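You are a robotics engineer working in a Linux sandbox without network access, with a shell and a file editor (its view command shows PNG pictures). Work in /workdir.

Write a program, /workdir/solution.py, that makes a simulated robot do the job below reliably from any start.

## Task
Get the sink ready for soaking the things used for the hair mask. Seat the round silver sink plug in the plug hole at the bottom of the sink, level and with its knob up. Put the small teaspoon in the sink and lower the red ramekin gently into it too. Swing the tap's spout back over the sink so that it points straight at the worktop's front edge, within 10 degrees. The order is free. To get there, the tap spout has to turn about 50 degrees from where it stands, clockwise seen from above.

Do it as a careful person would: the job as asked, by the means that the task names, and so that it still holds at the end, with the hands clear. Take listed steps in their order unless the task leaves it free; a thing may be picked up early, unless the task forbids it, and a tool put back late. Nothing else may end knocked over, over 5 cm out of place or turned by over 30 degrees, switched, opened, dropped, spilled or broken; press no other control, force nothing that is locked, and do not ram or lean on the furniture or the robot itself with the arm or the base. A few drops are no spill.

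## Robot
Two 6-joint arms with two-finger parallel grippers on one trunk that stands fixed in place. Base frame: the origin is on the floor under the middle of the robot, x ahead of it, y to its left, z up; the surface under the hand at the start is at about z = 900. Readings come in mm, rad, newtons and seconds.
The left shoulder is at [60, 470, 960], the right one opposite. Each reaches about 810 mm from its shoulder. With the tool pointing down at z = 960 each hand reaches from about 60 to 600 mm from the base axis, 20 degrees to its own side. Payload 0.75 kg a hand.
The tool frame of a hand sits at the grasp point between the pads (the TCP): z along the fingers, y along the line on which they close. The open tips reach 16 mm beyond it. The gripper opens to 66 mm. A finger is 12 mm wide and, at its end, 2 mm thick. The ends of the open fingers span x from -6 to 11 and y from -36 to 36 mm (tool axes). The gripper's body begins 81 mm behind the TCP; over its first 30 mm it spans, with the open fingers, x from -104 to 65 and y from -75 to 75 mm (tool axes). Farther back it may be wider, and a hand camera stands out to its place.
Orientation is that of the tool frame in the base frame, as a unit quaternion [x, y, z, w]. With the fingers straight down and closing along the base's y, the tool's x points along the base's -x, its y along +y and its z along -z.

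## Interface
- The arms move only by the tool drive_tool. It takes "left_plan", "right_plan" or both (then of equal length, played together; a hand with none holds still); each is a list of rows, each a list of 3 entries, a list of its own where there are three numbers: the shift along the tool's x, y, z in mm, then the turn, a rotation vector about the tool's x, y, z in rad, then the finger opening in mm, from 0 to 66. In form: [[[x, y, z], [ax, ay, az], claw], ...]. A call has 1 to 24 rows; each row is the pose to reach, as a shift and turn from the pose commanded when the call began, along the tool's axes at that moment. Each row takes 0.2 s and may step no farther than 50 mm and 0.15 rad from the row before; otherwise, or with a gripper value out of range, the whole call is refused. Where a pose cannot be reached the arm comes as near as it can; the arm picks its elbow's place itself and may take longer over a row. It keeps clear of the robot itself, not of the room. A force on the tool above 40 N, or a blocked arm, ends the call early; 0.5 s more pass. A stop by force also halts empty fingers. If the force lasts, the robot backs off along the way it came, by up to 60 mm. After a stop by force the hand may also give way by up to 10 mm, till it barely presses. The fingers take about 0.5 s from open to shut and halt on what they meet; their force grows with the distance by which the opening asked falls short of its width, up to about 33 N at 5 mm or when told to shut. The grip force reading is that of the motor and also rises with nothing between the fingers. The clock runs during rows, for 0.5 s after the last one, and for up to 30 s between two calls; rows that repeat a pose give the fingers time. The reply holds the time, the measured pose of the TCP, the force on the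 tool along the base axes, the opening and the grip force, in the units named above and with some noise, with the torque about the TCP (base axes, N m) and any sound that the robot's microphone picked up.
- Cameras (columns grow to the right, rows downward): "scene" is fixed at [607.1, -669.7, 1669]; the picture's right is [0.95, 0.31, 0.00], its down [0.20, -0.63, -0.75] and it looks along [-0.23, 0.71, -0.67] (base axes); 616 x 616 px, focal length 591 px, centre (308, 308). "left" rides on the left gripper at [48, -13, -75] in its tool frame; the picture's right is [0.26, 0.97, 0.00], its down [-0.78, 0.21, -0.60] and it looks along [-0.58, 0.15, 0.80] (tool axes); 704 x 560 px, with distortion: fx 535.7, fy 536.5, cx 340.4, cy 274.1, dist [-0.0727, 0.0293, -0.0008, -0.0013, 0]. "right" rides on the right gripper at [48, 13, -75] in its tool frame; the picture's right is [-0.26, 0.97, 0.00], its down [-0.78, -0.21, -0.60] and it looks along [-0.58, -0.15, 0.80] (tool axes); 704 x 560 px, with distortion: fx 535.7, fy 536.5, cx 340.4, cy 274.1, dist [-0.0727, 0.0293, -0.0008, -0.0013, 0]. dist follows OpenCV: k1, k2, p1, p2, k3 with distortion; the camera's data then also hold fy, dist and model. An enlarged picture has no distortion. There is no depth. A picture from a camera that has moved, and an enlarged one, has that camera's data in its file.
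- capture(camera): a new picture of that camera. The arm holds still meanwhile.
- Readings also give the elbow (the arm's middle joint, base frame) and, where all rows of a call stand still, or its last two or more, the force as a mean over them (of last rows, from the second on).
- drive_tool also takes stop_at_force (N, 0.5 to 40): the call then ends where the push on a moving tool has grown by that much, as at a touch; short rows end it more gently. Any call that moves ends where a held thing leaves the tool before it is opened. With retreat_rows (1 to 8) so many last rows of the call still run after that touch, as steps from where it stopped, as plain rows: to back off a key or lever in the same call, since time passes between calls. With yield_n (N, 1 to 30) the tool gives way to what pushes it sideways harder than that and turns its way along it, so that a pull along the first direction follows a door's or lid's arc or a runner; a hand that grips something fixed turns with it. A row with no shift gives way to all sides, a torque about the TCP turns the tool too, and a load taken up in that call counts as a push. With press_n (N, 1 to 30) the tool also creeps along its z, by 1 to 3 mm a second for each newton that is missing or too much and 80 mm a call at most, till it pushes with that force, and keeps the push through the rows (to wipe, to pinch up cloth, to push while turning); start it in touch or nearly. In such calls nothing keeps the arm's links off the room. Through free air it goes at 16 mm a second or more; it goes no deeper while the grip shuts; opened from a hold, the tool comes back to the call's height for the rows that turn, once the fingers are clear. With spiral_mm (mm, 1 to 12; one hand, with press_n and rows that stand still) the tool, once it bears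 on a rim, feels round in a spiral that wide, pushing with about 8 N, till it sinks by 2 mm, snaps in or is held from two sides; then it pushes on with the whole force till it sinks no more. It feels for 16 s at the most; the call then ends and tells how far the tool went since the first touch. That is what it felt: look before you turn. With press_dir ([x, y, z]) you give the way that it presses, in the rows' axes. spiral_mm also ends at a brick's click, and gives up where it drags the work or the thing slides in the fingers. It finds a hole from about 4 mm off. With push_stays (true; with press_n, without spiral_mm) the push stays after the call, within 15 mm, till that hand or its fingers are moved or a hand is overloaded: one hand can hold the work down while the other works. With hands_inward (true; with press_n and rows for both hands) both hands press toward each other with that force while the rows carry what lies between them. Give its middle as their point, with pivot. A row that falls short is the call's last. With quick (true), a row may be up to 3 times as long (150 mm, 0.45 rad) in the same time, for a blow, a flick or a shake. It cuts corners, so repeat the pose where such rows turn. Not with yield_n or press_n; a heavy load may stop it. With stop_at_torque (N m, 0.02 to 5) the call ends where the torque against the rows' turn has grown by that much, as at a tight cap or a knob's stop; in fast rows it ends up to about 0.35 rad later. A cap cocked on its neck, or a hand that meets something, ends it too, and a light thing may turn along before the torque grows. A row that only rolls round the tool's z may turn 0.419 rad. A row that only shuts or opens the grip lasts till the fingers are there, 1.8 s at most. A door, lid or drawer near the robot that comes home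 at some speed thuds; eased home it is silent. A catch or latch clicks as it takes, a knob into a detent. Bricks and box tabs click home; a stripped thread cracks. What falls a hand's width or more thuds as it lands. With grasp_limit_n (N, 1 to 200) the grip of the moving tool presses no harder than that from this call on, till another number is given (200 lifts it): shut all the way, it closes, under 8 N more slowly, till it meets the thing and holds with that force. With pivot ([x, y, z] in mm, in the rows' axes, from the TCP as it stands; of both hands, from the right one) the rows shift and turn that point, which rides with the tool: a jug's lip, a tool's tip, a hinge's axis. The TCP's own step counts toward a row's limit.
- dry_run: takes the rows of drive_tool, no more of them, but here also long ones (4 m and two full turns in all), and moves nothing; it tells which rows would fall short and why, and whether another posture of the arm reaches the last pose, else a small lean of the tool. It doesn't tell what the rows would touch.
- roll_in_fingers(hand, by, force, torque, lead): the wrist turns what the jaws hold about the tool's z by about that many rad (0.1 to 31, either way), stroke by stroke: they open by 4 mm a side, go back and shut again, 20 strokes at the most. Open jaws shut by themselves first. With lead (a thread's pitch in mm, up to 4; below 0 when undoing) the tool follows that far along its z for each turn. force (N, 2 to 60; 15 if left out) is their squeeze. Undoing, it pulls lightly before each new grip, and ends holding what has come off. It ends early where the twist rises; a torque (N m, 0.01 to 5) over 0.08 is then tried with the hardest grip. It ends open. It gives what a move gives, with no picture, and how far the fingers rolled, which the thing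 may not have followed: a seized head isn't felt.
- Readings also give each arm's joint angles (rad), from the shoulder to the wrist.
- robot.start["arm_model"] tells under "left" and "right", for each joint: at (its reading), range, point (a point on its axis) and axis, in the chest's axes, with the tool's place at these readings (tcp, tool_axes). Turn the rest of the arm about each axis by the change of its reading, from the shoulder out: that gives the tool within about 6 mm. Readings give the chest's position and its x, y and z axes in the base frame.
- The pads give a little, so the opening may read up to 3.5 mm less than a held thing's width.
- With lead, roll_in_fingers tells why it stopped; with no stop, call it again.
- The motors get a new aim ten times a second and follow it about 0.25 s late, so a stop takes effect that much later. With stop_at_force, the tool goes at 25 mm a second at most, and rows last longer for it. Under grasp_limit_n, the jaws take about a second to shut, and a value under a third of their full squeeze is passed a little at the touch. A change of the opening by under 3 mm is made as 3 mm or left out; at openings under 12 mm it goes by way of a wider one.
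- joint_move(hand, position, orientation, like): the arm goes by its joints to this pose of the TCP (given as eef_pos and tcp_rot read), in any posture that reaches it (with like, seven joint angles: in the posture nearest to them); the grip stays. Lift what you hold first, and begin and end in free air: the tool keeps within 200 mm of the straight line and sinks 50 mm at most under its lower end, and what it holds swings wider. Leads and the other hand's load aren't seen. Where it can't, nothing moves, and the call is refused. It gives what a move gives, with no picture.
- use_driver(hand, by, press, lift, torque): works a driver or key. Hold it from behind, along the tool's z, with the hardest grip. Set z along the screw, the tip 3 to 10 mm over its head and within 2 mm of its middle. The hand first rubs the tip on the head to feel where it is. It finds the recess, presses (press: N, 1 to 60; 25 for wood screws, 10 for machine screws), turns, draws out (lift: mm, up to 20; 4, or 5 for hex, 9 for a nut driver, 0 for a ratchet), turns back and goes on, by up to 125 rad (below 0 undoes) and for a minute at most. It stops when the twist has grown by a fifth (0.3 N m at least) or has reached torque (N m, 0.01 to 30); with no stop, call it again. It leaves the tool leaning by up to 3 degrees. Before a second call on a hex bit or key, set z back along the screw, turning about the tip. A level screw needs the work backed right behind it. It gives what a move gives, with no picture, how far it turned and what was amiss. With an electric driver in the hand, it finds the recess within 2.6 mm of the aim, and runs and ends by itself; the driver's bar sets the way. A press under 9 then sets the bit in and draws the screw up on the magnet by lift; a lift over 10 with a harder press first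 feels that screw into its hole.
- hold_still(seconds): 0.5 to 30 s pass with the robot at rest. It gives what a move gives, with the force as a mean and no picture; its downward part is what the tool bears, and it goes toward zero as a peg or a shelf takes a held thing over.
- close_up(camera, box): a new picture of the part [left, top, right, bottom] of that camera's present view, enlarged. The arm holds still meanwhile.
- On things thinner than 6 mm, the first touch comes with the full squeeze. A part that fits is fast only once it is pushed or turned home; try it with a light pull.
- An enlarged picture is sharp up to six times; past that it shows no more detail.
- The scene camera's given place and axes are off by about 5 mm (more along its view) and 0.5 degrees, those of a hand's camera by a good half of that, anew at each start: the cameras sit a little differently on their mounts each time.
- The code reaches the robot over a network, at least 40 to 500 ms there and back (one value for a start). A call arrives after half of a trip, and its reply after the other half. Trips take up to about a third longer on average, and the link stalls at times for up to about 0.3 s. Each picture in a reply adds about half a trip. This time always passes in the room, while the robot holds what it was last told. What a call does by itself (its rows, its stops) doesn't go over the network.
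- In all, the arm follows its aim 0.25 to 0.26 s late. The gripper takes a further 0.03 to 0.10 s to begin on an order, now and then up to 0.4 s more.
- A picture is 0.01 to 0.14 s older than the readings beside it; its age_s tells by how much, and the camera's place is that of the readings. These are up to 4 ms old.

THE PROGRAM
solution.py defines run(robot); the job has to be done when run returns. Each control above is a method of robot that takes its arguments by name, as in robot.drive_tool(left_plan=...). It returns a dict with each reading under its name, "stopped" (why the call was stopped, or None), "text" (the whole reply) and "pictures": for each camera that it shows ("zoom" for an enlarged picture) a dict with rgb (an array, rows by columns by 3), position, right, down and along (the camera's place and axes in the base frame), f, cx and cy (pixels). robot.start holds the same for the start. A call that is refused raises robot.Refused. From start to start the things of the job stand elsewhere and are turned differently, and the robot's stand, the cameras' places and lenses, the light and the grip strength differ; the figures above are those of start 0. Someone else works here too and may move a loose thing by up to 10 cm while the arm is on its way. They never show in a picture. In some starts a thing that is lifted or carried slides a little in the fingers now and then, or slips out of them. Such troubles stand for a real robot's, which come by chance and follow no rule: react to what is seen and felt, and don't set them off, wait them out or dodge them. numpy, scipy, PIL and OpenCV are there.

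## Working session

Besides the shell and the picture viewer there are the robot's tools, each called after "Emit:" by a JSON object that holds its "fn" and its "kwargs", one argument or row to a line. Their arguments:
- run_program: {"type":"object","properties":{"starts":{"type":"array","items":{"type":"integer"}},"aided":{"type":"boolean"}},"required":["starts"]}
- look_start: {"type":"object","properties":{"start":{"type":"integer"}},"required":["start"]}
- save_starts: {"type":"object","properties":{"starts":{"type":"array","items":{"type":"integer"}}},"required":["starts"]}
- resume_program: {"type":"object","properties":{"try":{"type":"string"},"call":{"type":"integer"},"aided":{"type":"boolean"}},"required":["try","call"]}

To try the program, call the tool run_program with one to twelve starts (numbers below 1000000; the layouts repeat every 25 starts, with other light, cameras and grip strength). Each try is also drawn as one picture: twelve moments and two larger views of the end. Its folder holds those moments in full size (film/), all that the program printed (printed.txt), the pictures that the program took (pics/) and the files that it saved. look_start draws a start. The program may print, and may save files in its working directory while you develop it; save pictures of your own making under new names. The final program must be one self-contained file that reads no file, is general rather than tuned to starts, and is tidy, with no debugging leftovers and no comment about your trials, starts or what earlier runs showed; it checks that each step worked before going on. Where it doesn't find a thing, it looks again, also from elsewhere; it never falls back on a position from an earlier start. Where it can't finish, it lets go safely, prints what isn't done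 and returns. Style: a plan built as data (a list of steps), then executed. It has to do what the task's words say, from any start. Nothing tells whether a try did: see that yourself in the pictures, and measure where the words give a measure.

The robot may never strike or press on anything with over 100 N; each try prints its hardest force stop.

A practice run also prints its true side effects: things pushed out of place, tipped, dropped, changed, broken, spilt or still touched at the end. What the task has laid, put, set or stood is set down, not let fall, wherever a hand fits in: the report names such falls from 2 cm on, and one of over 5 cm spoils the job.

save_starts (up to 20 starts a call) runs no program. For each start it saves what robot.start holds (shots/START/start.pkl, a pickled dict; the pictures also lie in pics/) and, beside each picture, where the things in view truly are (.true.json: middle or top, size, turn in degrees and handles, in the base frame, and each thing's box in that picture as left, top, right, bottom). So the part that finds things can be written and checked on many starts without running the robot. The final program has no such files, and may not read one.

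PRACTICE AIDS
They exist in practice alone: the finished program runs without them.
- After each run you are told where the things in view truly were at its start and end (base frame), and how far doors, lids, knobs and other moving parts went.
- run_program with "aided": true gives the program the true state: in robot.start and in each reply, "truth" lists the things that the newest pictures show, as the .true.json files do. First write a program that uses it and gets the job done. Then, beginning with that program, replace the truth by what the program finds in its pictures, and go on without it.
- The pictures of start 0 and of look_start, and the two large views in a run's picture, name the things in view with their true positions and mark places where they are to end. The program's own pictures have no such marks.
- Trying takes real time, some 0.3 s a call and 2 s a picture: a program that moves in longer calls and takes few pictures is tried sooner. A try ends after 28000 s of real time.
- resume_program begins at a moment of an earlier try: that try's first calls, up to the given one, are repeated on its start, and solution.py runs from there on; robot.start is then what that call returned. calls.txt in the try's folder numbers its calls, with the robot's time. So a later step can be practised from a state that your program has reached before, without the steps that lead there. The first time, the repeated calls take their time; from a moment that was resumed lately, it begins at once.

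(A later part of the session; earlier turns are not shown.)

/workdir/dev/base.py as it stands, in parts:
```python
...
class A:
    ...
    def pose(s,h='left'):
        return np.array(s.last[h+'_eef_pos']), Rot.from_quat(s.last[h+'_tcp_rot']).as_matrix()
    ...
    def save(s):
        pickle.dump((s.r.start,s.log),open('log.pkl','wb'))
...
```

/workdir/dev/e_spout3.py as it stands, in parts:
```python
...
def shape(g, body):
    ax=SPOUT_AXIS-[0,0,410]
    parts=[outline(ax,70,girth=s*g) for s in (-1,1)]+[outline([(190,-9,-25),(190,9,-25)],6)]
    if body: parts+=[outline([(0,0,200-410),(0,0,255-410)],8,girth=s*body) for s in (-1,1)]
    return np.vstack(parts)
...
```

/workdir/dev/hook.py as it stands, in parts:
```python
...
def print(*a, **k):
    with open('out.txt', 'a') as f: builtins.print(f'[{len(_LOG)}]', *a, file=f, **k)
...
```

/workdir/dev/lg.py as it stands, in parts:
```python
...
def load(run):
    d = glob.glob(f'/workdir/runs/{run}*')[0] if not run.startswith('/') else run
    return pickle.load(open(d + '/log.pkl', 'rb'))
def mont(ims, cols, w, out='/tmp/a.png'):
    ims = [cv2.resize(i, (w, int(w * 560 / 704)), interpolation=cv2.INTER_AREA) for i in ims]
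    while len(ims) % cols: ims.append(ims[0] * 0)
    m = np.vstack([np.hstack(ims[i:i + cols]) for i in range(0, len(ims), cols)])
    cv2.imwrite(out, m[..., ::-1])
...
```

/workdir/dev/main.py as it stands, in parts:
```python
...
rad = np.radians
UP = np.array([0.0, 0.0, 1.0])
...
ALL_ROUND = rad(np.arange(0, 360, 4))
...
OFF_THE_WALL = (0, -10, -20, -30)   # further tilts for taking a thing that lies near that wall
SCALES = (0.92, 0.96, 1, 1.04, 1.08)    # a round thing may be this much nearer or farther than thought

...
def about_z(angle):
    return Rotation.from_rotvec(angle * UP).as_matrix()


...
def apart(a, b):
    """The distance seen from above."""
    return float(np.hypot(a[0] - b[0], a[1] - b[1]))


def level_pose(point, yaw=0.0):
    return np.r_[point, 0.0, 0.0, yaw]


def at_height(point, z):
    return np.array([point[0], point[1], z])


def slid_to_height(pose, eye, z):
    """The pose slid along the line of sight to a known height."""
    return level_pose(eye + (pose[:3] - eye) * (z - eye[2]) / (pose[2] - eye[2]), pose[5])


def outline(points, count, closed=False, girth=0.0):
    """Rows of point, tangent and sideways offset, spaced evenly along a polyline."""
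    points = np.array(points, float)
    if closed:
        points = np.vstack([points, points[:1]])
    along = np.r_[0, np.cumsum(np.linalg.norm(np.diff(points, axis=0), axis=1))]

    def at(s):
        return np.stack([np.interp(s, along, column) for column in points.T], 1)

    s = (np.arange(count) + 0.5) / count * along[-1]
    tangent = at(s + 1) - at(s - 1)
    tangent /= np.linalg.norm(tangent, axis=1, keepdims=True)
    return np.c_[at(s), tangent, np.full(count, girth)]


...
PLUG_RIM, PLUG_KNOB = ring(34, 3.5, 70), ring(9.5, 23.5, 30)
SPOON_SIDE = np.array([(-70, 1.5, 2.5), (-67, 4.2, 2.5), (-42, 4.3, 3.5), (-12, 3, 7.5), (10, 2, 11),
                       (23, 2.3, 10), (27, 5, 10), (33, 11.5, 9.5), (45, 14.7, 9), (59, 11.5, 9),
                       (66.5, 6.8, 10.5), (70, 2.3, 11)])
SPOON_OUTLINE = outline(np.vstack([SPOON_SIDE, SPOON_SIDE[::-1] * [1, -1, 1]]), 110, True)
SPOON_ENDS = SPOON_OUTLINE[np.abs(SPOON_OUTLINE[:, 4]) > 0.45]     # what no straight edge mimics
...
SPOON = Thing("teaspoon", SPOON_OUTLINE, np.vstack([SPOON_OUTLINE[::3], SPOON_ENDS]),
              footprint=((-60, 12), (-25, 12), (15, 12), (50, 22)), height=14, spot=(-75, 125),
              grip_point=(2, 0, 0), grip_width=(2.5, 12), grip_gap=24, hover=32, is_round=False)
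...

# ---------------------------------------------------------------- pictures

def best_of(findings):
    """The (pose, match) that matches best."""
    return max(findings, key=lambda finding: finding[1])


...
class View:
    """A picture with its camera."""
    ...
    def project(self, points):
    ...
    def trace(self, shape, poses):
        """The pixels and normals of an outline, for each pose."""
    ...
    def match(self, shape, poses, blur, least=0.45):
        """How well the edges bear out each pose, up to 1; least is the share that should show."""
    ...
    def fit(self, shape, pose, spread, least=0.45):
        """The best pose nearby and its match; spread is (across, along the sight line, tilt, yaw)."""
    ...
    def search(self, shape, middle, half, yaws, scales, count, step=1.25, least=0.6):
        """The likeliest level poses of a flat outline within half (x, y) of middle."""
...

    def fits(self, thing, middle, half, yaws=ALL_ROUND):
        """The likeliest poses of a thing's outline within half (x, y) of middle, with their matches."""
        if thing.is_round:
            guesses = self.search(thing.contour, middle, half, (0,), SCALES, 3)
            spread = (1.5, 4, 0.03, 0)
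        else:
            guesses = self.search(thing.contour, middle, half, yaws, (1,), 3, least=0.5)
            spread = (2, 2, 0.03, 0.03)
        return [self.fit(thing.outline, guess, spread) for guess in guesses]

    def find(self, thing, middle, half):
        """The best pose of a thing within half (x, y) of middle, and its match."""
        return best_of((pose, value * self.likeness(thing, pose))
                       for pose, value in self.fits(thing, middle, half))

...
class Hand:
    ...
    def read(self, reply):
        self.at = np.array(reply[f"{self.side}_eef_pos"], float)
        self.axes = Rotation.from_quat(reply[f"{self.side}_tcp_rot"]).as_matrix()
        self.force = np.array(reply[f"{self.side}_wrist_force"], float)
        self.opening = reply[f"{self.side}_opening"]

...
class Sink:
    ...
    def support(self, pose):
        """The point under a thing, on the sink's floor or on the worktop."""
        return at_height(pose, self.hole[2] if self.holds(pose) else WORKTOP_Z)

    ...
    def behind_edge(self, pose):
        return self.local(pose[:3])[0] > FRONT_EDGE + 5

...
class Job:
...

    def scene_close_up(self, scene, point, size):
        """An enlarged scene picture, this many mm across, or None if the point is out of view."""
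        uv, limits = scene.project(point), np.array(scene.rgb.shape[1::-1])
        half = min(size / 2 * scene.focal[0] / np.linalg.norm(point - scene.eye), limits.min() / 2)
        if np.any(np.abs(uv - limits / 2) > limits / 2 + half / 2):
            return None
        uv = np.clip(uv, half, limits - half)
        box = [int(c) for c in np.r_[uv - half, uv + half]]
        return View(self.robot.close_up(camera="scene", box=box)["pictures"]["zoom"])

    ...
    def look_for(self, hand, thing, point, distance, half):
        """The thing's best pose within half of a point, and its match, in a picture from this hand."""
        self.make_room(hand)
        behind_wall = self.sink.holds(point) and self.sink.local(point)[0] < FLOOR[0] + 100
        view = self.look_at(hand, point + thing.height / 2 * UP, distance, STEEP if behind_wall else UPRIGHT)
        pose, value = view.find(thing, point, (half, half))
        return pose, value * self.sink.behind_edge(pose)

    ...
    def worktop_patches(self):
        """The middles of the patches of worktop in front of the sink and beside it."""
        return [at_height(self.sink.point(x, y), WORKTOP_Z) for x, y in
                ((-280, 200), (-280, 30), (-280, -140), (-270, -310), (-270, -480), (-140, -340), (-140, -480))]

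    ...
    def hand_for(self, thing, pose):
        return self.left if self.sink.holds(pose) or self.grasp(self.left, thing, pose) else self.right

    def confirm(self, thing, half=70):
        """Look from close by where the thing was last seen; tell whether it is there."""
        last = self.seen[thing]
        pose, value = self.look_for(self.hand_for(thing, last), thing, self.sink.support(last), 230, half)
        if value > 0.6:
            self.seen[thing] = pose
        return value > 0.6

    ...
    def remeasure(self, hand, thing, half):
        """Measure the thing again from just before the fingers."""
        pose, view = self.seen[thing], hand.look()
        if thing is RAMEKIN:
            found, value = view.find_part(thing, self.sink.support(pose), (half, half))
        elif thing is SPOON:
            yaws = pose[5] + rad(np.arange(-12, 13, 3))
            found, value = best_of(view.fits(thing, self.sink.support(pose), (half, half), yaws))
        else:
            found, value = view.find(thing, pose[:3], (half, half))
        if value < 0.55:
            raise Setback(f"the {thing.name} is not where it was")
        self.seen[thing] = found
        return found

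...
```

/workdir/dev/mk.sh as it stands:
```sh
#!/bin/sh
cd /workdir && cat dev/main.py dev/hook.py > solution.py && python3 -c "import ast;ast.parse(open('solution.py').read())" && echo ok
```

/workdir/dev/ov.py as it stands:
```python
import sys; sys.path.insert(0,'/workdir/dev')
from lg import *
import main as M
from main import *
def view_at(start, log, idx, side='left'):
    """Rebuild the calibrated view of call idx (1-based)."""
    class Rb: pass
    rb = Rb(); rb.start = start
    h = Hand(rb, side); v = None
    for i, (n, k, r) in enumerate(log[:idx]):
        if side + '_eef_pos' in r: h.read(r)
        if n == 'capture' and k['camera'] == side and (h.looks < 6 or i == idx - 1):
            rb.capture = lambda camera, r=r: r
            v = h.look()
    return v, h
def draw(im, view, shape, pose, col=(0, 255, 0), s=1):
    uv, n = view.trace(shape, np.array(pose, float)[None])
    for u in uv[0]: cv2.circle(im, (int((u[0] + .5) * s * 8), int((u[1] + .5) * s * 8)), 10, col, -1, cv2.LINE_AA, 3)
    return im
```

```bash
cd /workdir && cat > /tmp/u4.py <<'EOF'
import sys,re,glob,os; sys.path.insert(0,'/workdir/dev')
from ov import *
from multiprocessing import Pool
cv2.setNumThreads(1)
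def ends(v,pose,lim):
    n=v.trace(SPOON_OUTLINE,pose[None])[1][0]
    a=v.project(pose[:3]+np.array([[-60],[60]])*about_z(pose[5])[:,0]); a=a[1]-a[0]; a/=np.linalg.norm(a)
    m=SPOON_OUTLINE[np.abs(n@a)>lim]
    return (float(v.match(m,pose[None],2)[0]) if len(m) else -1),len(m)
def cands(v,mid,half):
    out=[]
    for g in v.search(SPOON.contour,mid,(half,half),ALL_ROUND,(1,),3,least=.5):
        for roll in (0,-.35,.35):
            q=g.copy(); q[3:5]=roll*about_z(g[5])[:2,0]
            q[:3]+=8*UP-Rotation.from_rotvec(q[3:]*[1,1,0]).apply(8*UP)
            p,val=v.fit(SPOON_OUTLINE,q,(2,2,.03,.03))
            nrm=Rotation.from_rotvec(p[3:]*[1,1,0]).apply(UP); d=v.eye-p[:3]
            out.append(dict(roll=roll,p=p,val=val,old=float(v.match(SPOON_ENDS,p[None],2)[0]),e=ends(v,p,.45),face=nrm@d/np.linalg.norm(d)))
    return out
def work(run):
    start,log=load(run); txt=open(f'{run}/out.txt').read(); res=[]
    for m in re.finditer(r'\[(\d+)\] (confirm|scan) teaspoon \[(.*?)\] ([\d.]+)',txt):
        i=int(m[1]); p=np.array([float(x) for x in m[3].split()])
        v,h=view_at(start,log,i,log[i-1][1]['camera'])
        mid=at_height(p,900 if p[2]>820 else 729)
        res.append((os.path.basename(run),i,m[2],float(m[4]),p,cands(v,mid,40)))
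    # negatives: views that looked for other things
    for m in re.finditer(r'\[(\d+)\] (confirm) (plug|red ramekin) \[(.*?)\] ([\d.]+)',txt):
        i=int(m[1]); p=np.array([float(x) for x in m[4].split()])
        v,h=view_at(start,log,i,log[i-1][1]['camera'])
        mid=at_height(p,900 if p[2]>820 else 729)
        res.append((os.path.basename(run),i,'other',0,p,cands(v,mid,70)))
    return res
runs=[r for r in sorted(glob.glob('/workdir/runs/0*')) if int(os.path.basename(r)[:3]) in (17,18,19,20,21,22,24)]
with Pool(2) as P: R_=sum(P.map(work,runs,1),[])
pickle.dump(R_,open('/tmp/u4.pkl','wb')); print(len(R_))
EOF
time OMP_NUM_THREADS=1 OPENBLAS_NUM_THREADS=1 python3 /tmp/u4.py
```

```text
298
real	3m32.576s
user	6m36.960s
sys	0m21.226s
```

```bash
cd /workdir && cat > /tmp/u5.py <<'EOF'
import pickle,numpy as np
R=pickle.load(open('/tmp/u4.pkl','rb'))
def old(cs): return max((c['val']*min(1,.5+c['old']),k) for k,c in enumerate(cs) if c['roll']==0)
def new(cs): return max((c['val']*min(1,.5+c['e'][0])*(c['e'][1]>=8),k) for k,c in enumerate(cs))
rows=[]
for run,i,kind,s,p,cs in R:
    o,n=old(cs),new(cs); c=cs[n[1]]
    rows.append((kind,o[0],n[0],run,i,s,c))
for kind in ('confirm','scan','other'):
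    r=[x for x in rows if x[0]==kind]
    print(kind,len(r))
    print(' old',np.histogram([x[1] for x in r],np.arange(.2,1.01,.05))[0])
    print(' new',np.histogram([x[2] for x in r],np.arange(.2,1.01,.05))[0])
print(np.arange(.2,1.01,.05).round(2))
for x in rows:
    if x[1]<.7 and x[2]>.48: c=x[6]; print(x[0],x[3],x[4],'%.2f -> %.2f'%(x[1],x[2]),c['p'][:3].round(),'roll',c['roll'],'val %.2f ends %.2f n %d face %.2f'%(c['val'],*c['e'],c['face']))
EOF
python3 /tmp/u5.py
```

```text
confirm 114
 old [ 0  2  4  5  1  2  0  7  4  3 12 21 36 16  1  0]
 new [ 0  0  2  4  5  0  1  2  0  3  9 32 38 16  2  0]
scan 14
 old [1 2 1 0 0 2 3 1 1 1 0 2 0 0 0 0]
 new [0 2 1 1 0 1 4 1 0 1 0 0 3 0 0 0]
other 170
 old [ 6 19 30 38 47 17  7  3  2  0  0  0  0  0  0  0]
 new [ 5  7 19 39 31 34 21  9  4  0  0  0  0  0  0  0]
[0.2  0.25 0.3  0.35 0.4  0.45 0.5  0.55 0.6  0.65 0.7  0.75 0.8  0.85
 0.9  0.95 1.  ]
other 017_start14 22 0.33 -> 0.49 [309. 240. 899.] roll 0.35 val 0.57 ends 0.35 n 20 face 0.68
other 017_start14 362 0.46 -> 0.48 [497. 176. 730.] roll -0.35 val 0.48 ends 0.54 n 19 face 0.69
other 017_start16 145 0.43 -> 0.50 [502. 103. 729.] roll -0.35 val 0.50 ends 0.54 n 19 face 0.64
other 017_start8 105 0.57 -> 0.58 [355. -63. 904.] roll 0.35 val 0.58 ends 0.74 n 21 face 0.68
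other 017_start9 108 0.52 -> 0.52 [ 281. -111.  899.] roll 0 val 0.52 ends 0.69 n 25 face 0.78
confirm 018_start13 115 0.48 -> 0.65 [ 205. -379.  901.] roll -0.35 val 0.70 ends 0.43 n 19 face 0.79
confirm 018_start13 140 0.48 -> 0.50 [ 205. -366.  899.] roll 0 val 0.71 ends 0.21 n 21 face 0.93
other 018_start13 22 0.39 -> 0.59 [220. 230. 900.] roll 0.35 val 0.62 ends 0.45 n 22 face 0.86
other 018_start13 216 0.47 -> 0.55 [501.  51. 730.] roll -0.35 val 0.55 ends 0.50 n 21 face 0.65
confirm 018_start17 71 0.56 -> 0.56 [289. 245. 902.] roll -0.35 val 0.82 ends 0.18 n 23 face 0.70
other 018_start17 126 0.41 -> 0.54 [386. -40. 900.] roll 0.35 val 0.56 ends 0.46 n 16 face 0.63
other 018_start19 192 0.53 -> 0.55 [501.  54. 728.] roll -0.35 val 0.55 ends 0.55 n 18 face 0.61
other 018_start20 157 0.55 -> 0.64 [239. -74. 901.] roll 0.35 val 0.64 ends 0.68 n 22 face 0.67
other 018_start20 173 0.41 -> 0.48 [306.  71. 897.] roll -0.35 val 0.48 ends 0.60 n 20 face 0.76
other 018_start20 184 0.44 -> 0.49 [313.  68. 900.] roll 0.35 val 0.56 ends 0.37 n 22 face 0.90
other 018_start20 222 0.44 -> 0.50 [516. 100. 729.] roll -0.35 val 0.50 ends 0.60 n 12 face 0.57
other 018_start21 107 0.46 -> 0.50 [255. -48. 898.] roll 0.35 val 0.56 ends 0.40 n 26 face 0.78
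other 018_start21 139 0.47 -> 0.51 [502. 109. 726.] roll -0.35 val 0.52 ends 0.49 n 21 face 0.66
other 018_start24 194 0.52 -> 0.54 [500. 114. 730.] roll -0.35 val 0.54 ends 0.56 n 20 face 0.66
other 019_start13 22 0.43 -> 0.59 [220. 230. 899.] roll 0.35 val 0.62 ends 0.45 n 22 face 0.86
other 019_start13 177 0.46 -> 0.49 [505.  49. 729.] roll -0.35 val 0.49 ends 0.49 n 21 face 0.66
other 019_start17 118 0.38 -> 0.54 [386. -40. 900.] roll 0.35 val 0.55 ends 0.47 n 16 face 0.63
other 019_start20 151 0.62 -> 0.62 [242. -73. 898.] roll 0 val 0.62 ends 0.64 n 25 face 0.78
other 019_start20 191 0.43 -> 0.51 [513.  99. 729.] roll -0.35 val 0.51 ends 0.62 n 15 face 0.61
other 020_start13 67 0.44 -> 0.52 [237.  41. 899.] roll 0.35 val 0.56 ends 0.43 n 25 face 0.85
other 020_start13 107 0.44 -> 0.49 [509.  53. 729.] roll -0.35 val 0.50 ends 0.47 n 19 face 0.64
other 021_start1 209 0.45 -> 0.52 [535.  97. 728.] roll -0.35 val 0.52 ends 0.49 n 19 face 0.67
other 021_start12 174 0.54 -> 0.56 [280. -97. 900.] roll -0.35 val 0.56 ends 0.57 n 28 face 0.77
other 021_start12 193 0.49 -> 0.54 [414. 131. 729.] roll -0.35 val 0.62 ends 0.36 n 21 face 0.85
other 021_start12 201 0.49 -> 0.51 [505. 398. 727.] roll 0.35 val 0.57 ends 0.40 n 25 face 0.87
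other 021_start8 187 0.60 -> 0.63 [355. -63. 905.] roll 0.35 val 0.63 ends 0.75 n 21 face 0.67
other 022_start1 170 0.47 -> 0.53 [506. 108. 729.] roll -0.35 val 0.53 ends 0.53 n 19 face 0.64
confirm 024_start40 87 0.58 -> 0.77 [274. 238. 900.] roll -0.35 val 0.77 ends 0.53 n 20 face 0.69
confirm 024_start40 98 0.60 -> 0.78 [274. 238. 899.] roll -0.35 val 0.78 ends 0.52 n 20 face 0.70
scan 024_start40 100 0.55 -> 0.58 [269. 244. 905.] roll -0.35 val 0.85 ends 0.19 n 19 face 0.68
confirm 024_start40 102 0.55 -> 0.78 [274. 238. 900.] roll -0.35 val 0.78 ends 0.56 n 20 face 0.67
confirm 024_start40 106 0.56 -> 0.79 [274. 238. 899.] roll -0.35 val 0.79 ends 0.53 n 20 face 0.68
scan 024_start40 110 0.45 -> 0.52 [368. 130. 732.] roll -0.35 val 0.61 ends 0.35 n 23 face 0.95
scan 024_start40 116 0.50 -> 0.50 [249. -77. 898.] roll 0 val 0.50 ends 0.59 n 25 face 0.78
scan 024_start40 118 0.64 -> 0.65 [328. -63. 901.] roll -0.35 val 0.70 ends 0.43 n 26 face 0.76
scan 024_start40 122 0.66 -> 0.82 [699. 157. 730.] roll -0.35 val 0.86 ends 0.46 n 12 face 0.48
scan 024_start40 129 0.53 -> 0.50 [698. 227. 730.] roll 0.35 val 0.89 ends 0.06 n 9 face 0.45
confirm 024_start40 133 0.39 -> 0.55 [699. 184. 731.] roll -0.35 val 0.79 ends 0.20 n 9 face 0.34
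scan 024_start40 146 0.52 -> 0.52 [ 506. -276.  899.] roll 0 val 0.67 ends 0.28 n 22 face 0.85
confirm 024_start40 161 0.66 -> 0.79 [274. 238. 899.] roll -0.35 val 0.79 ends 0.56 n 20 face 0.70
confirm 024_start40 171 0.59 -> 0.79 [274. 238. 900.] roll -0.35 val 0.79 ends 0.58 n 20 face 0.69
confirm 024_start40 182 0.61 -> 0.75 [275. 238. 898.] roll -0.35 val 0.76 ends 0.49 n 20 face 0.70
confirm 024_start40 234 0.56 -> 0.68 [471. 372. 728.] roll 0.35 val 0.69 ends 0.48 n 23 face 0.81
confirm 024_start40 238 0.60 -> 0.70 [476. 371. 729.] roll 0.35 val 0.73 ends 0.46 n 23 face 0.82
confirm 024_start40 243 0.61 -> 0.69 [477. 371. 729.] roll 0.35 val 0.73 ends 0.45 n 23 face 0.81
other 024_start41 120 0.42 -> 0.49 [ 271. -116.  902.] roll 0.35 val 0.49 ends 0.64 n 22 face 0.67
other 024_start41 160 0.45 -> 0.51 [512. 100. 728.] roll -0.35 val 0.51 ends 0.60 n 15 face 0.63
confirm 024_start42 123 0.66 -> 0.75 [494. 324. 730.] roll -0.35 val 0.75 ends 0.50 n 25 face 0.89
other 024_start42 127 0.44 -> 0.60 [382. -42. 901.] roll 0.35 val 0.60 ends 0.58 n 12 face 0.63
confirm 024_start43 82 0.70 -> 0.71 [286. 422. 901.] roll -0.35 val 0.71 ends 0.52 n 25 face 0.98
other 024_start43 133 0.41 -> 0.51 [238.  15. 900.] roll 0.35 val 0.51 ends 0.55 n 22 face 0.91
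other 024_start44 169 0.58 -> 0.58 [ 260. -166.  900.] roll 0 val 0.58 ends 0.58 n 28 face 0.71
other 024_start44 205 0.50 -> 0.50 [249. -82. 900.] roll 0 val 0.50 ends 0.49 n 26 face 0.86
other 024_start44 235 0.43 -> 0.56 [445.  79. 731.] roll 0.35 val 0.56 ends 0.56 n 23 face 0.75
other 024_start45 114 0.42 -> 0.51 [379. -52. 899.] roll 0.35 val 0.51 ends 0.55 n 11 face 0.56
other 024_start45 155 0.57 -> 0.59 [240. -76. 900.] roll 0.35 val 0.59 ends 0.68 n 22 face 0.67
other 024_start45 191 0.46 -> 0.52 [514.  99. 726.] roll -0.35 val 0.52 ends 0.49 n 17 face 0.60
other 024_start46 115 0.55 -> 0.53 [252. -19. 900.] roll -0.35 val 0.57 ends 0.43 n 25 face 0.87
other 024_start47 22 0.37 -> 0.51 [229. 287. 899.] roll 0.35 val 0.61 ends 0.33 n 22 face 0.82
other 024_start47 143 0.45 -> 0.52 [500. 109. 729.] roll -0.35 val 0.52 ends 0.49 n 20 face 0.65
confirm 024_start49 67 0.62 -> 0.83 [288. 284. 899.] roll -0.35 val 0.83 ends 0.62 n 19 face 0.60
other 024_start51 113 0.47 -> 0.56 [ 266. -129.  900.] roll 0.35 val 0.56 ends 0.56 n 22 face 0.66
```

```bash
cd /workdir && cat > /tmp/u6.py <<'EOF'
import sys,re,glob,os; sys.path.insert(0,'/workdir/dev')
from ov import *
from multiprocessing import Pool
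cv2.setNumThreads(1)
def work(run):
    start,log=load(run); txt=open(f'{run}/out.txt').read(); res=[]
    for m in re.finditer(r'\[(\d+)\] (confirm|near) teaspoon \[(.*?)\]( [\d.]+)?',txt):
        i=int(m[1]); p=np.array([float(x) for x in m[3].split()])
        if m[4] and float(m[4])<.7: continue
        if p[1]<-150: continue
        v,h=view_at(start,log,i,log[i-1][1]['camera'])
        p,val=v.fit(SPOON_OUTLINE,p,(2,2,.05,.03))
        if val<.65: continue
        v.edges=v.edges; v.fields={b:v.fields[b] for b in (2,1.2)}; 
        res.append((os.path.basename(run),i,m[2],v,p))
    return res
runs=[r for r in sorted(glob.glob('/workdir/runs/0*')) if int(os.path.basename(r)[:3]) in (17,18,24) and 'start40' not in r]
with Pool(2) as P: R_=sum(P.map(work,runs,1),[])
for r in R_: r[3].edges=0; r[3].clear=None
pickle.dump(R_,open('/tmp/u6.pkl','wb')); print(len(R_),sum(r[2]=='near' for r in R_))
EOF
time OMP_NUM_THREADS=1 OPENBLAS_NUM_THREADS=1 python3 /tmp/u6.py; ls -la /tmp/u6.pkl; free -g | head -2
```

```text
120 60
-rw-r--r-- 1 agent agent 1277418358 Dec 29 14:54 /tmp/u6.pkl
               total        used        free      shared  buff/cache   available
Mem:               3           0           2           0           1           3
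real	0m50.891s
user	1m25.993s
sys	0m10.840s
```

```bash
cd /workdir && cat > /tmp/u7.py <<'EOF'
import sys; sys.path.insert(0,'/workdir/dev')
from ov import *
cv2.setNumThreads(1)
D=pickle.load(open('/tmp/u6.pkl','rb'))
side=SPOON_SIDE.astype(float).copy()
def mk(side): return outline(np.vstack([side,side[::-1]*[1,-1,1]]),110,True)
poses=[d[4].copy() for d in D]; rng=np.random.default_rng(0)
sig=np.array([1,1,1,.03,.03,.01])
def refit(shape,blur):
    for k,d in enumerate(D):
        v=d[3]; p=poses[k]
        sight=(p[:3]-v.eye)/np.linalg.norm(p[:3]-v.eye)
        for s in (1,.6,.4,.25):
            t=rng.standard_normal((120,6))*sig*s*[.7,.7,.3,1,1,1]; t[:,:3]+=np.outer(rng.standard_normal(120)*1.5*s,sight); t[0]=0
            q=p+t; z0=900 if p[2]>820 else 729.5
            val=v.match(shape,q,blur)-0.002*((q[:,2]-z0)/3)**2-0.002*((q[:,3:5]/.06)**2).sum(1)
            p=q[val.argmax()]
        poses[k]=p
def score(shape,blur): return np.array([d[3].match(shape,poses[k][None],blur)[0] for k,d in enumerate(D)])
near=np.array([d[2]=='near' for d in D])
refit(mk(side),2); s=score(mk(side),2); print('start',s[near].mean(),s[~near].mean(),np.percentile(s,5))
for it in range(14):
    blur=2 if it<9 else 1.2
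    best=score(mk(side),blur).mean()
    for i in range(len(side)):
        for j in range(3):
            if j==0 and i in (0,len(side)-1): continue
            for step in ((.6,-.6) if it<7 else (.3,-.3)):
                t=side.copy(); t[i,j]+=step*(2 if j==0 and 2<=i<=4 else 1)*(.5 if j==1 else 1)
                val=score(mk(t),blur).mean()
                if val>best+1e-4: best,side=val,t; break
    refit(mk(side),blur); s=score(mk(side),2); print(it,s[near].mean().round(3),s[~near].mean().round(3),np.percentile(s,5).round(3),flush=True)
print(side.round(1).tolist()); print(SPOON_SIDE.tolist())
P=np.array(poses); O=np.array([d[4] for d in D]); print('mean dz',(P-O)[:,2].mean(), 'along',np.mean([(p-o)[:2]@about_z(o[5])[:2,0] for p,o in zip(P,O)]))
np.save('/tmp/side.npy',side)
EOF
time OMP_NUM_THREADS=1 python3 /tmp/u7.py
```

```text
start 0.8207523292596041 0.8152096199646247 0.7349361665286709
0 0.852 0.824 0.762
1 0.857 0.829 0.77
2 0.86 0.831 0.771
3 0.861 0.832 0.773
4 0.861 0.832 0.773
5 0.861 0.832 0.773
6 0.862 0.832 0.773
7 0.863 0.833 0.774
8 0.864 0.832 0.774
9 0.858 0.831 0.767
10 0.859 0.832 0.766
11 0.858 0.832 0.77
12 0.858 0.832 0.767
13 0.859 0.832 0.767
[[-70.0, 1.5, 2.5], [-67.3, 4.2, 2.5], [-42.0, 4.3, 2.3], [-11.4, 2.7, 7.8], [11.8, 1.7, 11.9], [23.6, 2.4, 11.5], [26.7, 4.8, 10.0], [33.0, 11.5, 9.2], [45.3, 14.8, 8.4], [60.2, 11.8, 8.4], [67.1, 6.8, 10.2], [70.0, 2.9, 9.8]]
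[[-70.0, 1.5, 2.5], [-67.0, 4.2, 2.5], [-42.0, 4.3, 3.5], [-12.0, 3.0, 7.5], [10.0, 2.0, 11.0], [23.0, 2.3, 10.0], [27.0, 5.0, 10.0], [33.0, 11.5, 9.5], [45.0, 14.7, 9.0], [59.0, 11.5, 9.0], [66.5, 6.8, 10.5], [70.0, 2.3, 11.0]]
mean dz 0.7007723026182854 along -0.16506540482227497
real	0m29.847s
user	0m28.779s
sys	0m0.917s
```

```bash
cd /workdir && rm /tmp/u6.pkl; cat > /tmp/u8.py <<'EOF'
import sys; sys.path.insert(0,'/workdir/dev')
from ov import *
R_=pickle.load(open('/tmp/u4.pkl','rb'))
def new(cs): return max((c['val']*min(1,.5+c['e'][0])*(c['e'][1]>=8),k) for k,c in enumerate(cs))
want=[('018_start20',157),('019_start20',151),('021_start8',187),('024_start42',127),('024_start45',155),('018_start13',22),('018_start17',71),('024_start40',100),('024_start40',118)]
ims=[]
for run,i,kind,s,p,cs in R_:
    if (run,i) in want:
        start,log=load(run); v,h=view_at(start,log,i,log[i-1][1]['camera']); im=v.rgb.copy()
        n=new(cs); draw(im,v,SPOON_OUTLINE,cs[n[1]]['p']); cv2.putText(im,f'{run} {i} {n[0]:.2f}',(5,30),0,1,(255,255,0),2); ims.append(im)
mont(ims,3,560)
EOF
python3 /tmp/u8.py
```

```text
(no output)
```

View /tmp/a.png

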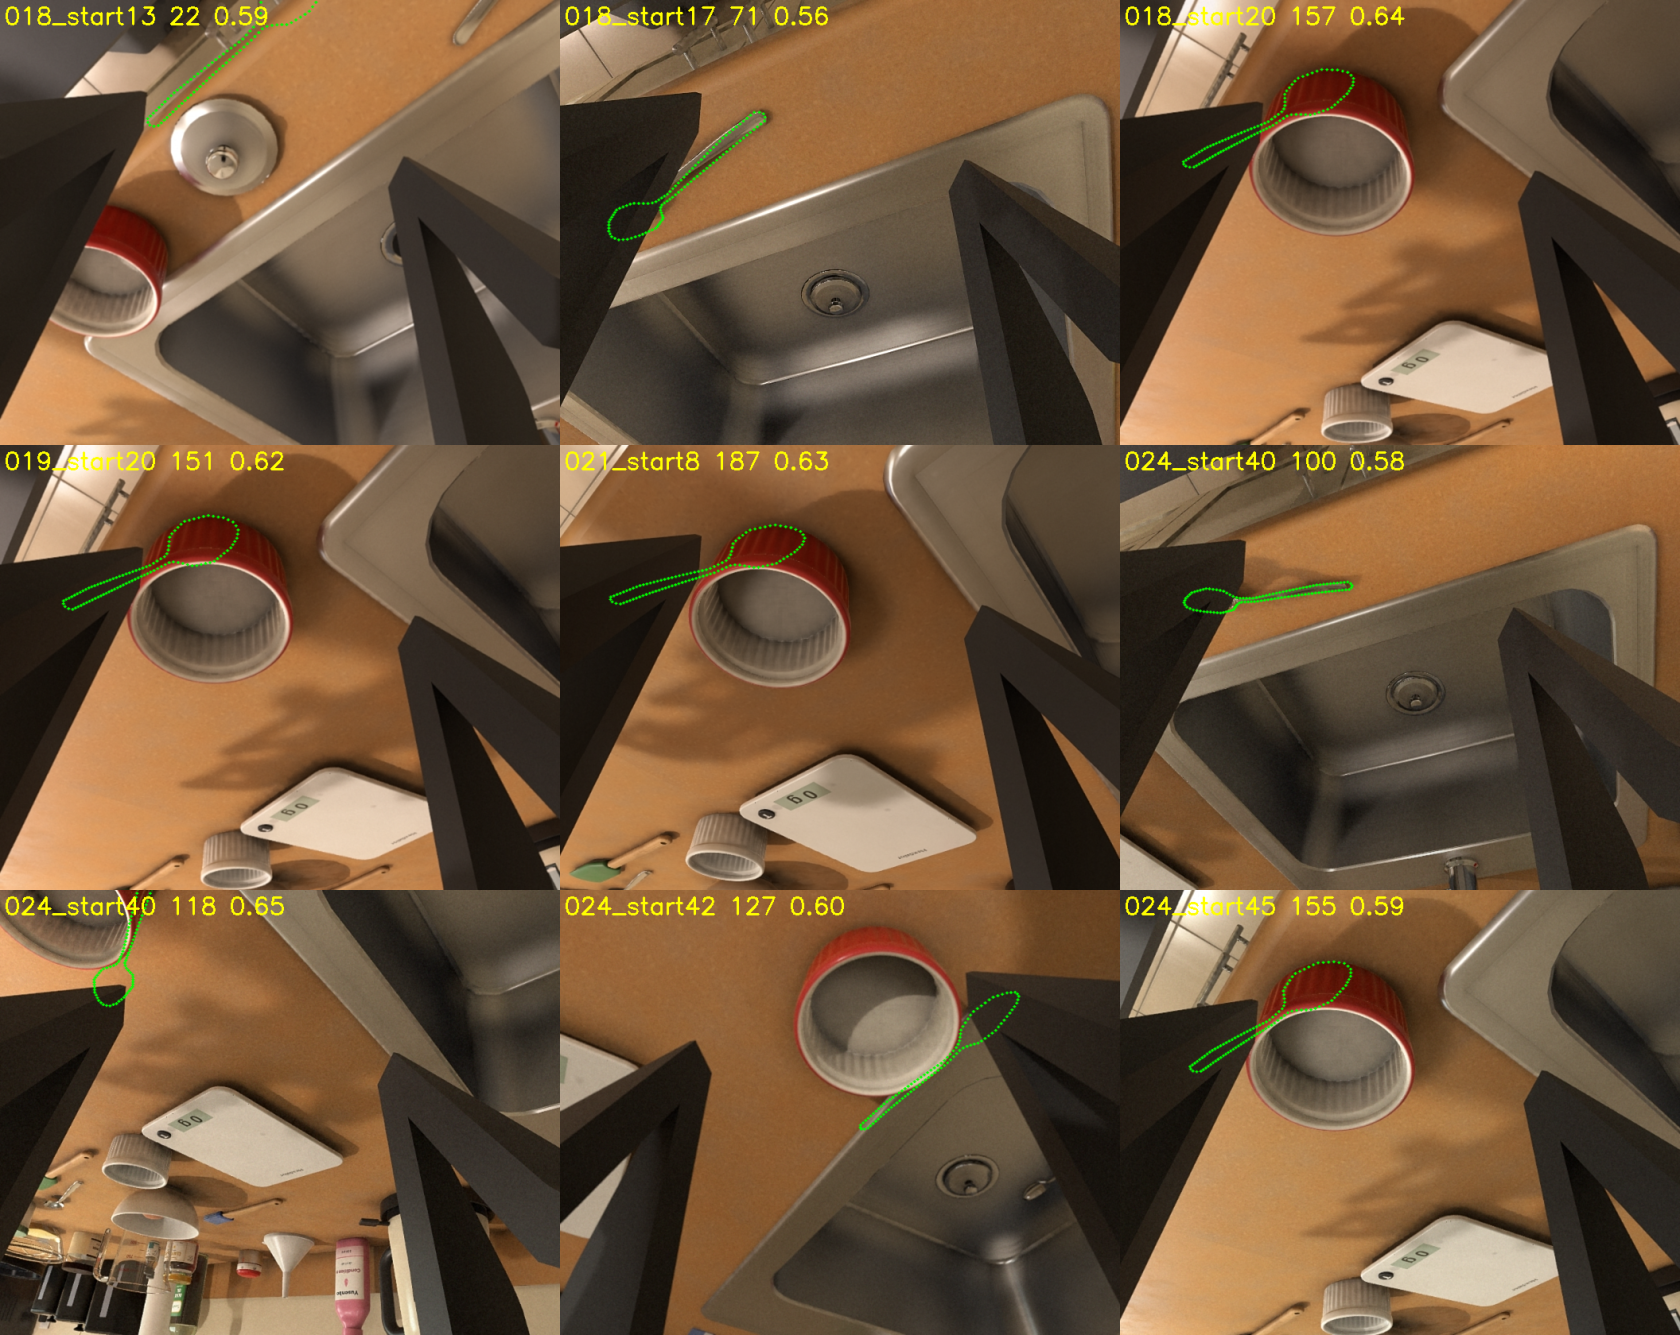

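```bash
cd /workdir && python3 - <<'EOF'
p='dev/main.py'; s=open(p).read()
def rep(a,b):
    global s
    assert s.count(a)==1,a
    s=s.replace(a,b)
rep('''SPOON_SIDE = np.array([(-70, 1.5, 2.5), (-67, 4.2, 2.5), (-42, 4.3, 3.5), (-12, 3, 7.5), (10, 2, 11),
                       (23, 2.3, 10), (27, 5, 10), (33, 11.5, 9.5), (45, 14.7, 9), (59, 11.5, 9),
                       (66.5, 6.8, 10.5), (70, 2.3, 11)])''',
'''SPOON_SIDE = np.array([(-70, 1.5, 2.5), (-67.3, 4.2, 2.5), (-42, 4.3, 2.3), (-11.4, 2.7, 7.8), (11.8, 1.7, 11.9),
                       (23.6, 2.4, 11.5), (26.7, 4.8, 10), (33, 11.5, 9.2), (45.3, 14.8, 8.4), (60.2, 11.8, 8.4),
                       (67.1, 6.8, 10.2), (70, 2.9, 9.8)])''')
rep('''SCALES = (0.92''','''SPOON_ROLL = 0.35               # the teaspoon may lie rolled to one side on its bowl
SCALES = (0.92''')
rep('''def outline(points, count''','''def rolled(pose, angle, height):
    """A level pose turned by this angle about a lengthwise axis at this height."""
    tilt = angle * about_z(pose[5])[:, 0]
    return np.r_[pose[:3] - height * np.cross(tilt, UP), tilt[:2], pose[5]]


def top_of(pose, height):
    """The point at this height on a thing's own upright axis."""
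    return pose[:3] + Rotation.from_rotvec(pose[3:] * [1, 1, 0]).apply(height * UP)


def outline(points, count''')
rep('''    def fits(self, thing, middle''','''    def edge_on(self, pose):
        """Whether a flat thing would show so narrow that any straight edge could mimic it."""
        sight = self.eye - pose[:3]
        return (top_of(pose, 1) - pose[:3]) @ sight < 0.55 * np.linalg.norm(sight)

    def fits(self, thing, middle''')
rep('''            spread = (2, 2, 0.03, 0.03)
''','''            leaning = [rolled(guess, side * SPOON_ROLL, SPOON_NECK) for guess in guesses for side in (-1, 1)]
            guesses += [guess for guess in leaning if not self.edge_on(guess)]
            spread = (2, 2, 0.03, 0.03)
''')
rep('''SPOON_OUTLINE = outline(np.vstack([SPOON_SIDE''','''SPOON_NECK = 9.0                # its height, where it is gripped
SPOON_OUTLINE = outline(np.vstack([SPOON_SIDE''')
rep('''            found, value = best_of(view.fits(thing, self.sink.support(pose), (half, half), yaws))
''','''            found, value = best_of(view.fits(thing, self.sink.support(pose), (half, half), yaws))
            found = level_pose(top_of(found, SPOON_NECK) - SPOON_NECK * UP, found[5])
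''')
rep('''        """Look from close by where the thing was last seen; tell whether it is there."""
        last = self.seen[thing]
        pose, value = self.look_for(self.hand_for(thing, last), thing, self.sink.support(last), 230, half)
''','''        """Tell whether the thing is where it was last seen; off centre, a finger may hide it, so look again."""
        pose = self.seen[thing]
        for half in (half, 25):
            middle = self.sink.support(pose)
            pose, value = self.look_for(self.hand_for(thing, pose), thing, middle, 230, half)
            if value < 0.45 or apart(pose, middle) < 25:
                break
''')
open(p,'w').write(s)
EOF
cat > /tmp/u9.py <<'EOF'
import sys,re,glob,os; sys.path.insert(0,'/workdir/dev')
from ov import *
import main_v24 as O
from multiprocessing import Pool
cv2.setNumThreads(1)
def work(run):
    start,log=load(run); txt=open(f'{run}/out.txt').read(); res=[]
    m=re.search(r'hole \[(.*?)\] True yaw (\S+)',txt); sink=Sink(np.array([float(x) for x in m[1].split()]),float(m[2]))
    class J: pass
    j=J(); j.sink=sink; patches=Job.worktop_patches(j)
    zs=[r['pictures']['zoom'] for n,k,r in log[:25] if n=='close_up']
    sc=View([r for n,k,r in log[8:25] if n=='capture' and k['camera']=='scene'][0]['pictures']['scene'])
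    ps=[]
    for p in patches:
        uv,lim=sc.project(p),np.array(sc.rgb.shape[1::-1]); half=min(330/2*sc.focal[0]/np.linalg.norm(p-sc.eye),lim.min()/2)
        if not np.any(np.abs(uv-lim/2)>lim/2+half/2): ps.append(p)
    assert len(ps)==len(zs),(len(ps),len(zs))
    out=[]
    for mod in (O,M):
        f=[]
        for p,z in zip(ps,zs):
            v=mod.View(z); q,val=v.find(mod.SPOON,p,(85,95)); q=slid_to_height(q,v.eye,900)
            if sink.behind_edge(q): f.append((val,q))
        f.sort(key=lambda a:-a[0]); b=f[0]; other=max([a[0] for a in f if apart(a[1],b[1])>40]+[0])
        out.append(f'{b[0]:.2f} {b[1][:2].round()} next {other:.2f}')
    near=[]
    for m in re.finditer(r'\[(\d+)\] (near) teaspoon \[(.*?)\]',txt):
        i=int(m[1]); p=np.array([float(x) for x in m[3].split()])
        v,h=view_at(start,log,i,log[i-1][1]['camera'])
        q,val=best_of(v.fits(SPOON,sink.support(p),(15,15),p[5]+rad(np.arange(-12,13,3))))
        roll=q[3:5]@about_z(q[5])[:2,0]; q=level_pose(top_of(q,9)-9*UP,q[5])
        d=(q-p)[:3]@about_z(p[5])
        near.append(f'{val:.2f} r{roll:+.1f} d({d[0]:+.0f},{d[1]:+.0f},{d[2]:+.0f})')
    return os.path.basename(run)+' | '+' | '.join(out)+' | '+' '.join(near[:4])
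runs=[r for r in sorted(glob.glob('/workdir/runs/0*')) if int(os.path.basename(r)[:3]) in (17,18,24)]
with Pool(2) as P:
    for l in P.imap(work,runs): print(l)
EOF
time OMP_NUM_THREADS=1 OPENBLAS_NUM_THREADS=1 python3 /tmp/u9.py
```

```text
multiprocessing.pool.RemoteTraceback: 
"""
Traceback (most recent call last):
  File "/tmp/u9.py", line 8, in work
    m=re.search(r'hole \[(.*?)\] True yaw (\S+)',txt); sink=Sink(np.array([float(x) for x in m[1].split()]),float(m[2]))
                                                                                             ~^^^
TypeError: 'NoneType' object is not subscriptable
"""

The above exception was the direct cause of the following exception:

Traceback (most recent call last):
  File "/tmp/u9.py", line 37, in <module>
    for l in P.imap(work,runs): print(l)
             ~~~~~~^^^^^^^^^^^
TypeError: 'NoneType' object is not subscriptable

real	0m0.461s
user	0m0.361s
sys	0m0.118s
```

```bash
cd /workdir && head -3 runs/017_start8/out.txt runs/018_start17/out.txt; python3 - <<'EOF'
s=open('/tmp/u9.py').read()
s=s.replace("m=re.search(r'hole \\[(.*?)\\] True yaw (\\S+)',txt); sink=Sink(np.array([float(x) for x in m[1].split()]),float(m[2]))",
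"m=re.findall(r'hole \\[(.*?)\\]',txt)[-1]; sink=Sink(np.array([float(x) for x in m.split()])[:3],0.0)")
open('/tmp/u9.py','w').write(s)
EOF
time OMP_NUM_THREADS=1 OPENBLAS_NUM_THREADS=1 python3 /tmp/u9.py
```

```text
==> runs/017_start8/out.txt <==
[1] sink [636.25 332.31 730.67   0.    -0.    -0.02] 0.76
[4] hole [632.42 327.17 738.87   0.01  -0.04  -0.  ] 0.94 [625.2 324.6 733. ]
[8] hole [628.19 324.22 734.43   0.02  -0.05   0.  ] 0.91 [624.6 323.  731.8]

==> runs/018_start17/out.txt <==
[1] sink [572.68 235.72 729.97   0.     0.    -0.  ] 0.75
[4] hole [582.02 234.26 732.51  -0.02  -0.01  -0.  ] 0.90
[8] hole [578.29 228.67 731.81  -0.03  -0.01  -0.  ] 0.90
017_start10 | 0.84 [281. 346.] next 0.53 | 0.88 [281. 345.] next 0.51 | 0.83 r-0.0 d(+0,+0,-1) 0.85 r-0.0 d(-0,+0,-0)
017_start11 | 0.67 [281. 396.] next 0.37 | 0.73 [282. 398.] next 0.39 | 0.33 r-0.4 d(+8,-2,-2) 0.92 r-0.0 d(+1,+0,+3) 0.93 r-0.0 d(+1,+0,+2)
017_start12 | 0.83 [284. 457.] next 0.36 | 0.87 [284. 458.] next 0.40 | 0.95 r-0.0 d(+0,+0,+2) 0.93 r-0.0 d(+1,-0,+1)
017_start14 | 0.73 [294. 396.] next 0.44 | 0.77 [294. 396.] next 0.50 | 0.88 r-0.1 d(-3,+0,+3) 0.85 r-0.1 d(-6,-1,+6) 0.84 r-0.1 d(-3,+0,+3)
017_start15 | 0.84 [274. 205.] next 0.44 | 0.88 [274. 206.] next 0.44 | 0.69 r-0.0 d(-1,+0,+1) 0.69 r-0.1 d(-7,-0,+6) 0.70 r-0.1 d(-0,+1,-0)
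017_start16 | 0.50 [294. 293.] next 0.43 | 0.60 [300. 295.] next 0.41 | 0.90 r+0.4 d(-2,-0,-0) 0.90 r+0.3 d(-1,-0,+1)
017_start8 | 0.81 [354. 339.] next 0.50 | 0.83 [354. 338.] next 0.46 | 0.83 r+0.0 d(+0,+0,+0) 0.85 r-0.0 d(+1,+0,-0)
017_start9 | 0.81 [259. 299.] next 0.42 | 0.83 [261. 300.] next 0.39 | 0.97 r+0.4 d(+0,+1,-1) 0.95 r-0.0 d(+2,+0,+2)
018_start13 | 0.85 [280. 408.] next 0.44 | 0.89 [280. 407.] next 0.43 | 0.93 r-0.0 d(+3,+0,+1) 0.93 r-0.0 d(+1,+0,+2) 0.35 r-0.0 d(+9,-0,+1) 0.47 r-0.4 d(-3,-1,-3)
018_start17 | 0.80 [284. 330.] next 0.49 | 0.80 [284. 330.] next 0.53 | 0.41 r-0.4 d(+1,-1,-1) 0.79 r-0.0 d(-1,+0,+2) 0.84 r-0.0 d(+0,+0,+0) 0.80 r-0.0 d(+0,+0,+0)
018_start19 | 0.81 [246. 237.] next 0.47 | 0.83 [246. 237.] next 0.41 | 0.84 r-0.0 d(-2,+0,+1) 0.84 r-0.0 d(+1,+1,-3) 0.81 r-0.0 d(-3,-0,+5)
018_start20 | 0.85 [264. 296.] next 0.54 | 0.88 [264. 296.] next 0.50 | 0.94 r+0.0 d(-3,+0,+3) 0.91 r+0.0 d(+1,+0,+3) 0.94 r-0.0 d(+0,+0,+1)
018_start21 | 0.88 [291. 425.] next 0.55 | 0.91 [291. 425.] next 0.57 | 0.82 r-0.0 d(-0,+0,+2) 0.79 r-0.0 d(+2,+0,-0)
018_start22 | 0.81 [280. 389.] next 0.42 | 0.83 [279. 389.] next 0.44 | 0.82 r+0.0 d(+0,-0,-0) 0.81 r+0.0 d(+1,+0,-1)
018_start23 | 0.82 [271. 368.] next 0.50 | 0.85 [271. 369.] next 0.47 | 0.94 r-0.3 d(+1,+0,+2)
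018_start24 | 0.85 [267. 325.] next 0.41 | 0.84 [267. 324.] next 0.48 | 0.68 r-0.1 d(+10,-0,+4) 0.83 r-0.0 d(+22,-1,+2) 0.84 r-0.1 d(+5,+0,-1)
018_start36 | 0.74 [280. 389.] next 0.43 | 0.78 [281. 390.] next 0.60 | 0.88 r+0.0 d(+2,-0,+2) 0.91 r+0.3 d(+5,+0,+2)
018_start39 | 0.76 [298. 386.] next 0.55 | 0.80 [298. 387.] next 0.47 | 0.87 r-0.1 d(-2,-0,+1) 0.85 r-0.1 d(+1,+0,-1) 0.84 r-0.1 d(-2,-0,+1)
024_start40 | 0.85 [276. 218.] next 0.35 | 0.87 [276. 218.] next 0.49 | 0.72 r-0.0 d(-0,+0,+0) 0.83 r-0.3 d(-4,+0,+3) 0.83 r-0.3 d(-4,+0,+4) 0.83 r-0.3 d(-5,-0,+2)
024_start41 | 0.83 [261. 285.] next 0.40 | 0.88 [262. 284.] next 0.50 | 0.90 r+0.3 d(+4,+1,+3) 0.90 r+0.4 d(+9,+0,+5) 0.90 r+0.4 d(+4,-0,+4)
024_start42 | 0.80 [296. 310.] next 0.41 | 0.82 [296. 311.] next 0.55 | 0.78 r-0.0 d(+1,+0,-0) 0.76 r-0.0 d(-1,+0,-0) 0.76 r+0.0 d(+3,+1,-2)
024_start43 | 0.75 [275. 401.] next 0.37 | 0.80 [274. 400.] next 0.60 | 0.80 r-0.0 d(+0,+0,-0) 0.80 r-0.0 d(-3,-0,+3) 0.83 r+0.3 d(-6,-2,+4)
024_start44 | 0.85 [241. 240.] next 0.46 | 0.87 [242. 239.] next 0.49 | 0.84 r-0.1 d(-0,+1,-1) 0.81 r-0.0 d(-4,+0,+2) 0.80 r-0.0 d(-1,+1,-0)
024_start45 | 0.82 [277. 275.] next 0.49 | 0.85 [278. 275.] next 0.49 | 0.94 r+0.0 d(+0,+0,+1) 0.92 r+0.0 d(+1,-0,+1)
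024_start46 | 0.90 [285. 406.] next 0.48 | 0.92 [284. 408.] next 0.48 | 0.84 r+0.0 d(-0,-0,+0) 0.82 r+0.0 d(-0,+0,+1)
024_start47 | 0.87 [274. 387.] next 0.40 | 0.90 [274. 388.] next 0.52 | 0.83 r-0.0 d(+2,+0,+1) 0.82 r-0.0 d(-1,-0,+3)
024_start48 | 0.90 [261. 338.] next 0.42 | 0.93 [261. 338.] next 0.40 | 0.93 r-0.3 d(+1,-0,-1)
024_start49 | 0.82 [260. 314.] next 0.40 | 0.87 [260. 314.] next 0.40 | 0.85 r-0.3 d(+1,+1,+0) 0.85 r-0.3 d(-3,+0,+2)
024_start50 | 0.77 [299. 216.] next 0.50 | 0.81 [299. 216.] next 0.52 | 0.86 r-0.0 d(+2,+0,+2) 0.87 r-0.0 d(+2,+0,+2)
024_start51 | 0.80 [294. 458.] next 0.45 | 0.82 [294. 458.] next 0.41 | 0.93 r-0.0 d(+2,+0,+1) 0.93 r-0.0 d(+1,+0,+2)
real	2m43.639s
user	5m9.536s
sys	0m9.794s
```

```bash
cd /workdir && cp dev/main.py dev/main_v25.py && sh dev/mk.sh && python3 -c "import ast;ast.parse(open('solution.py').read())" && awk 'length>115' dev/main.py
```

```text
ok
```

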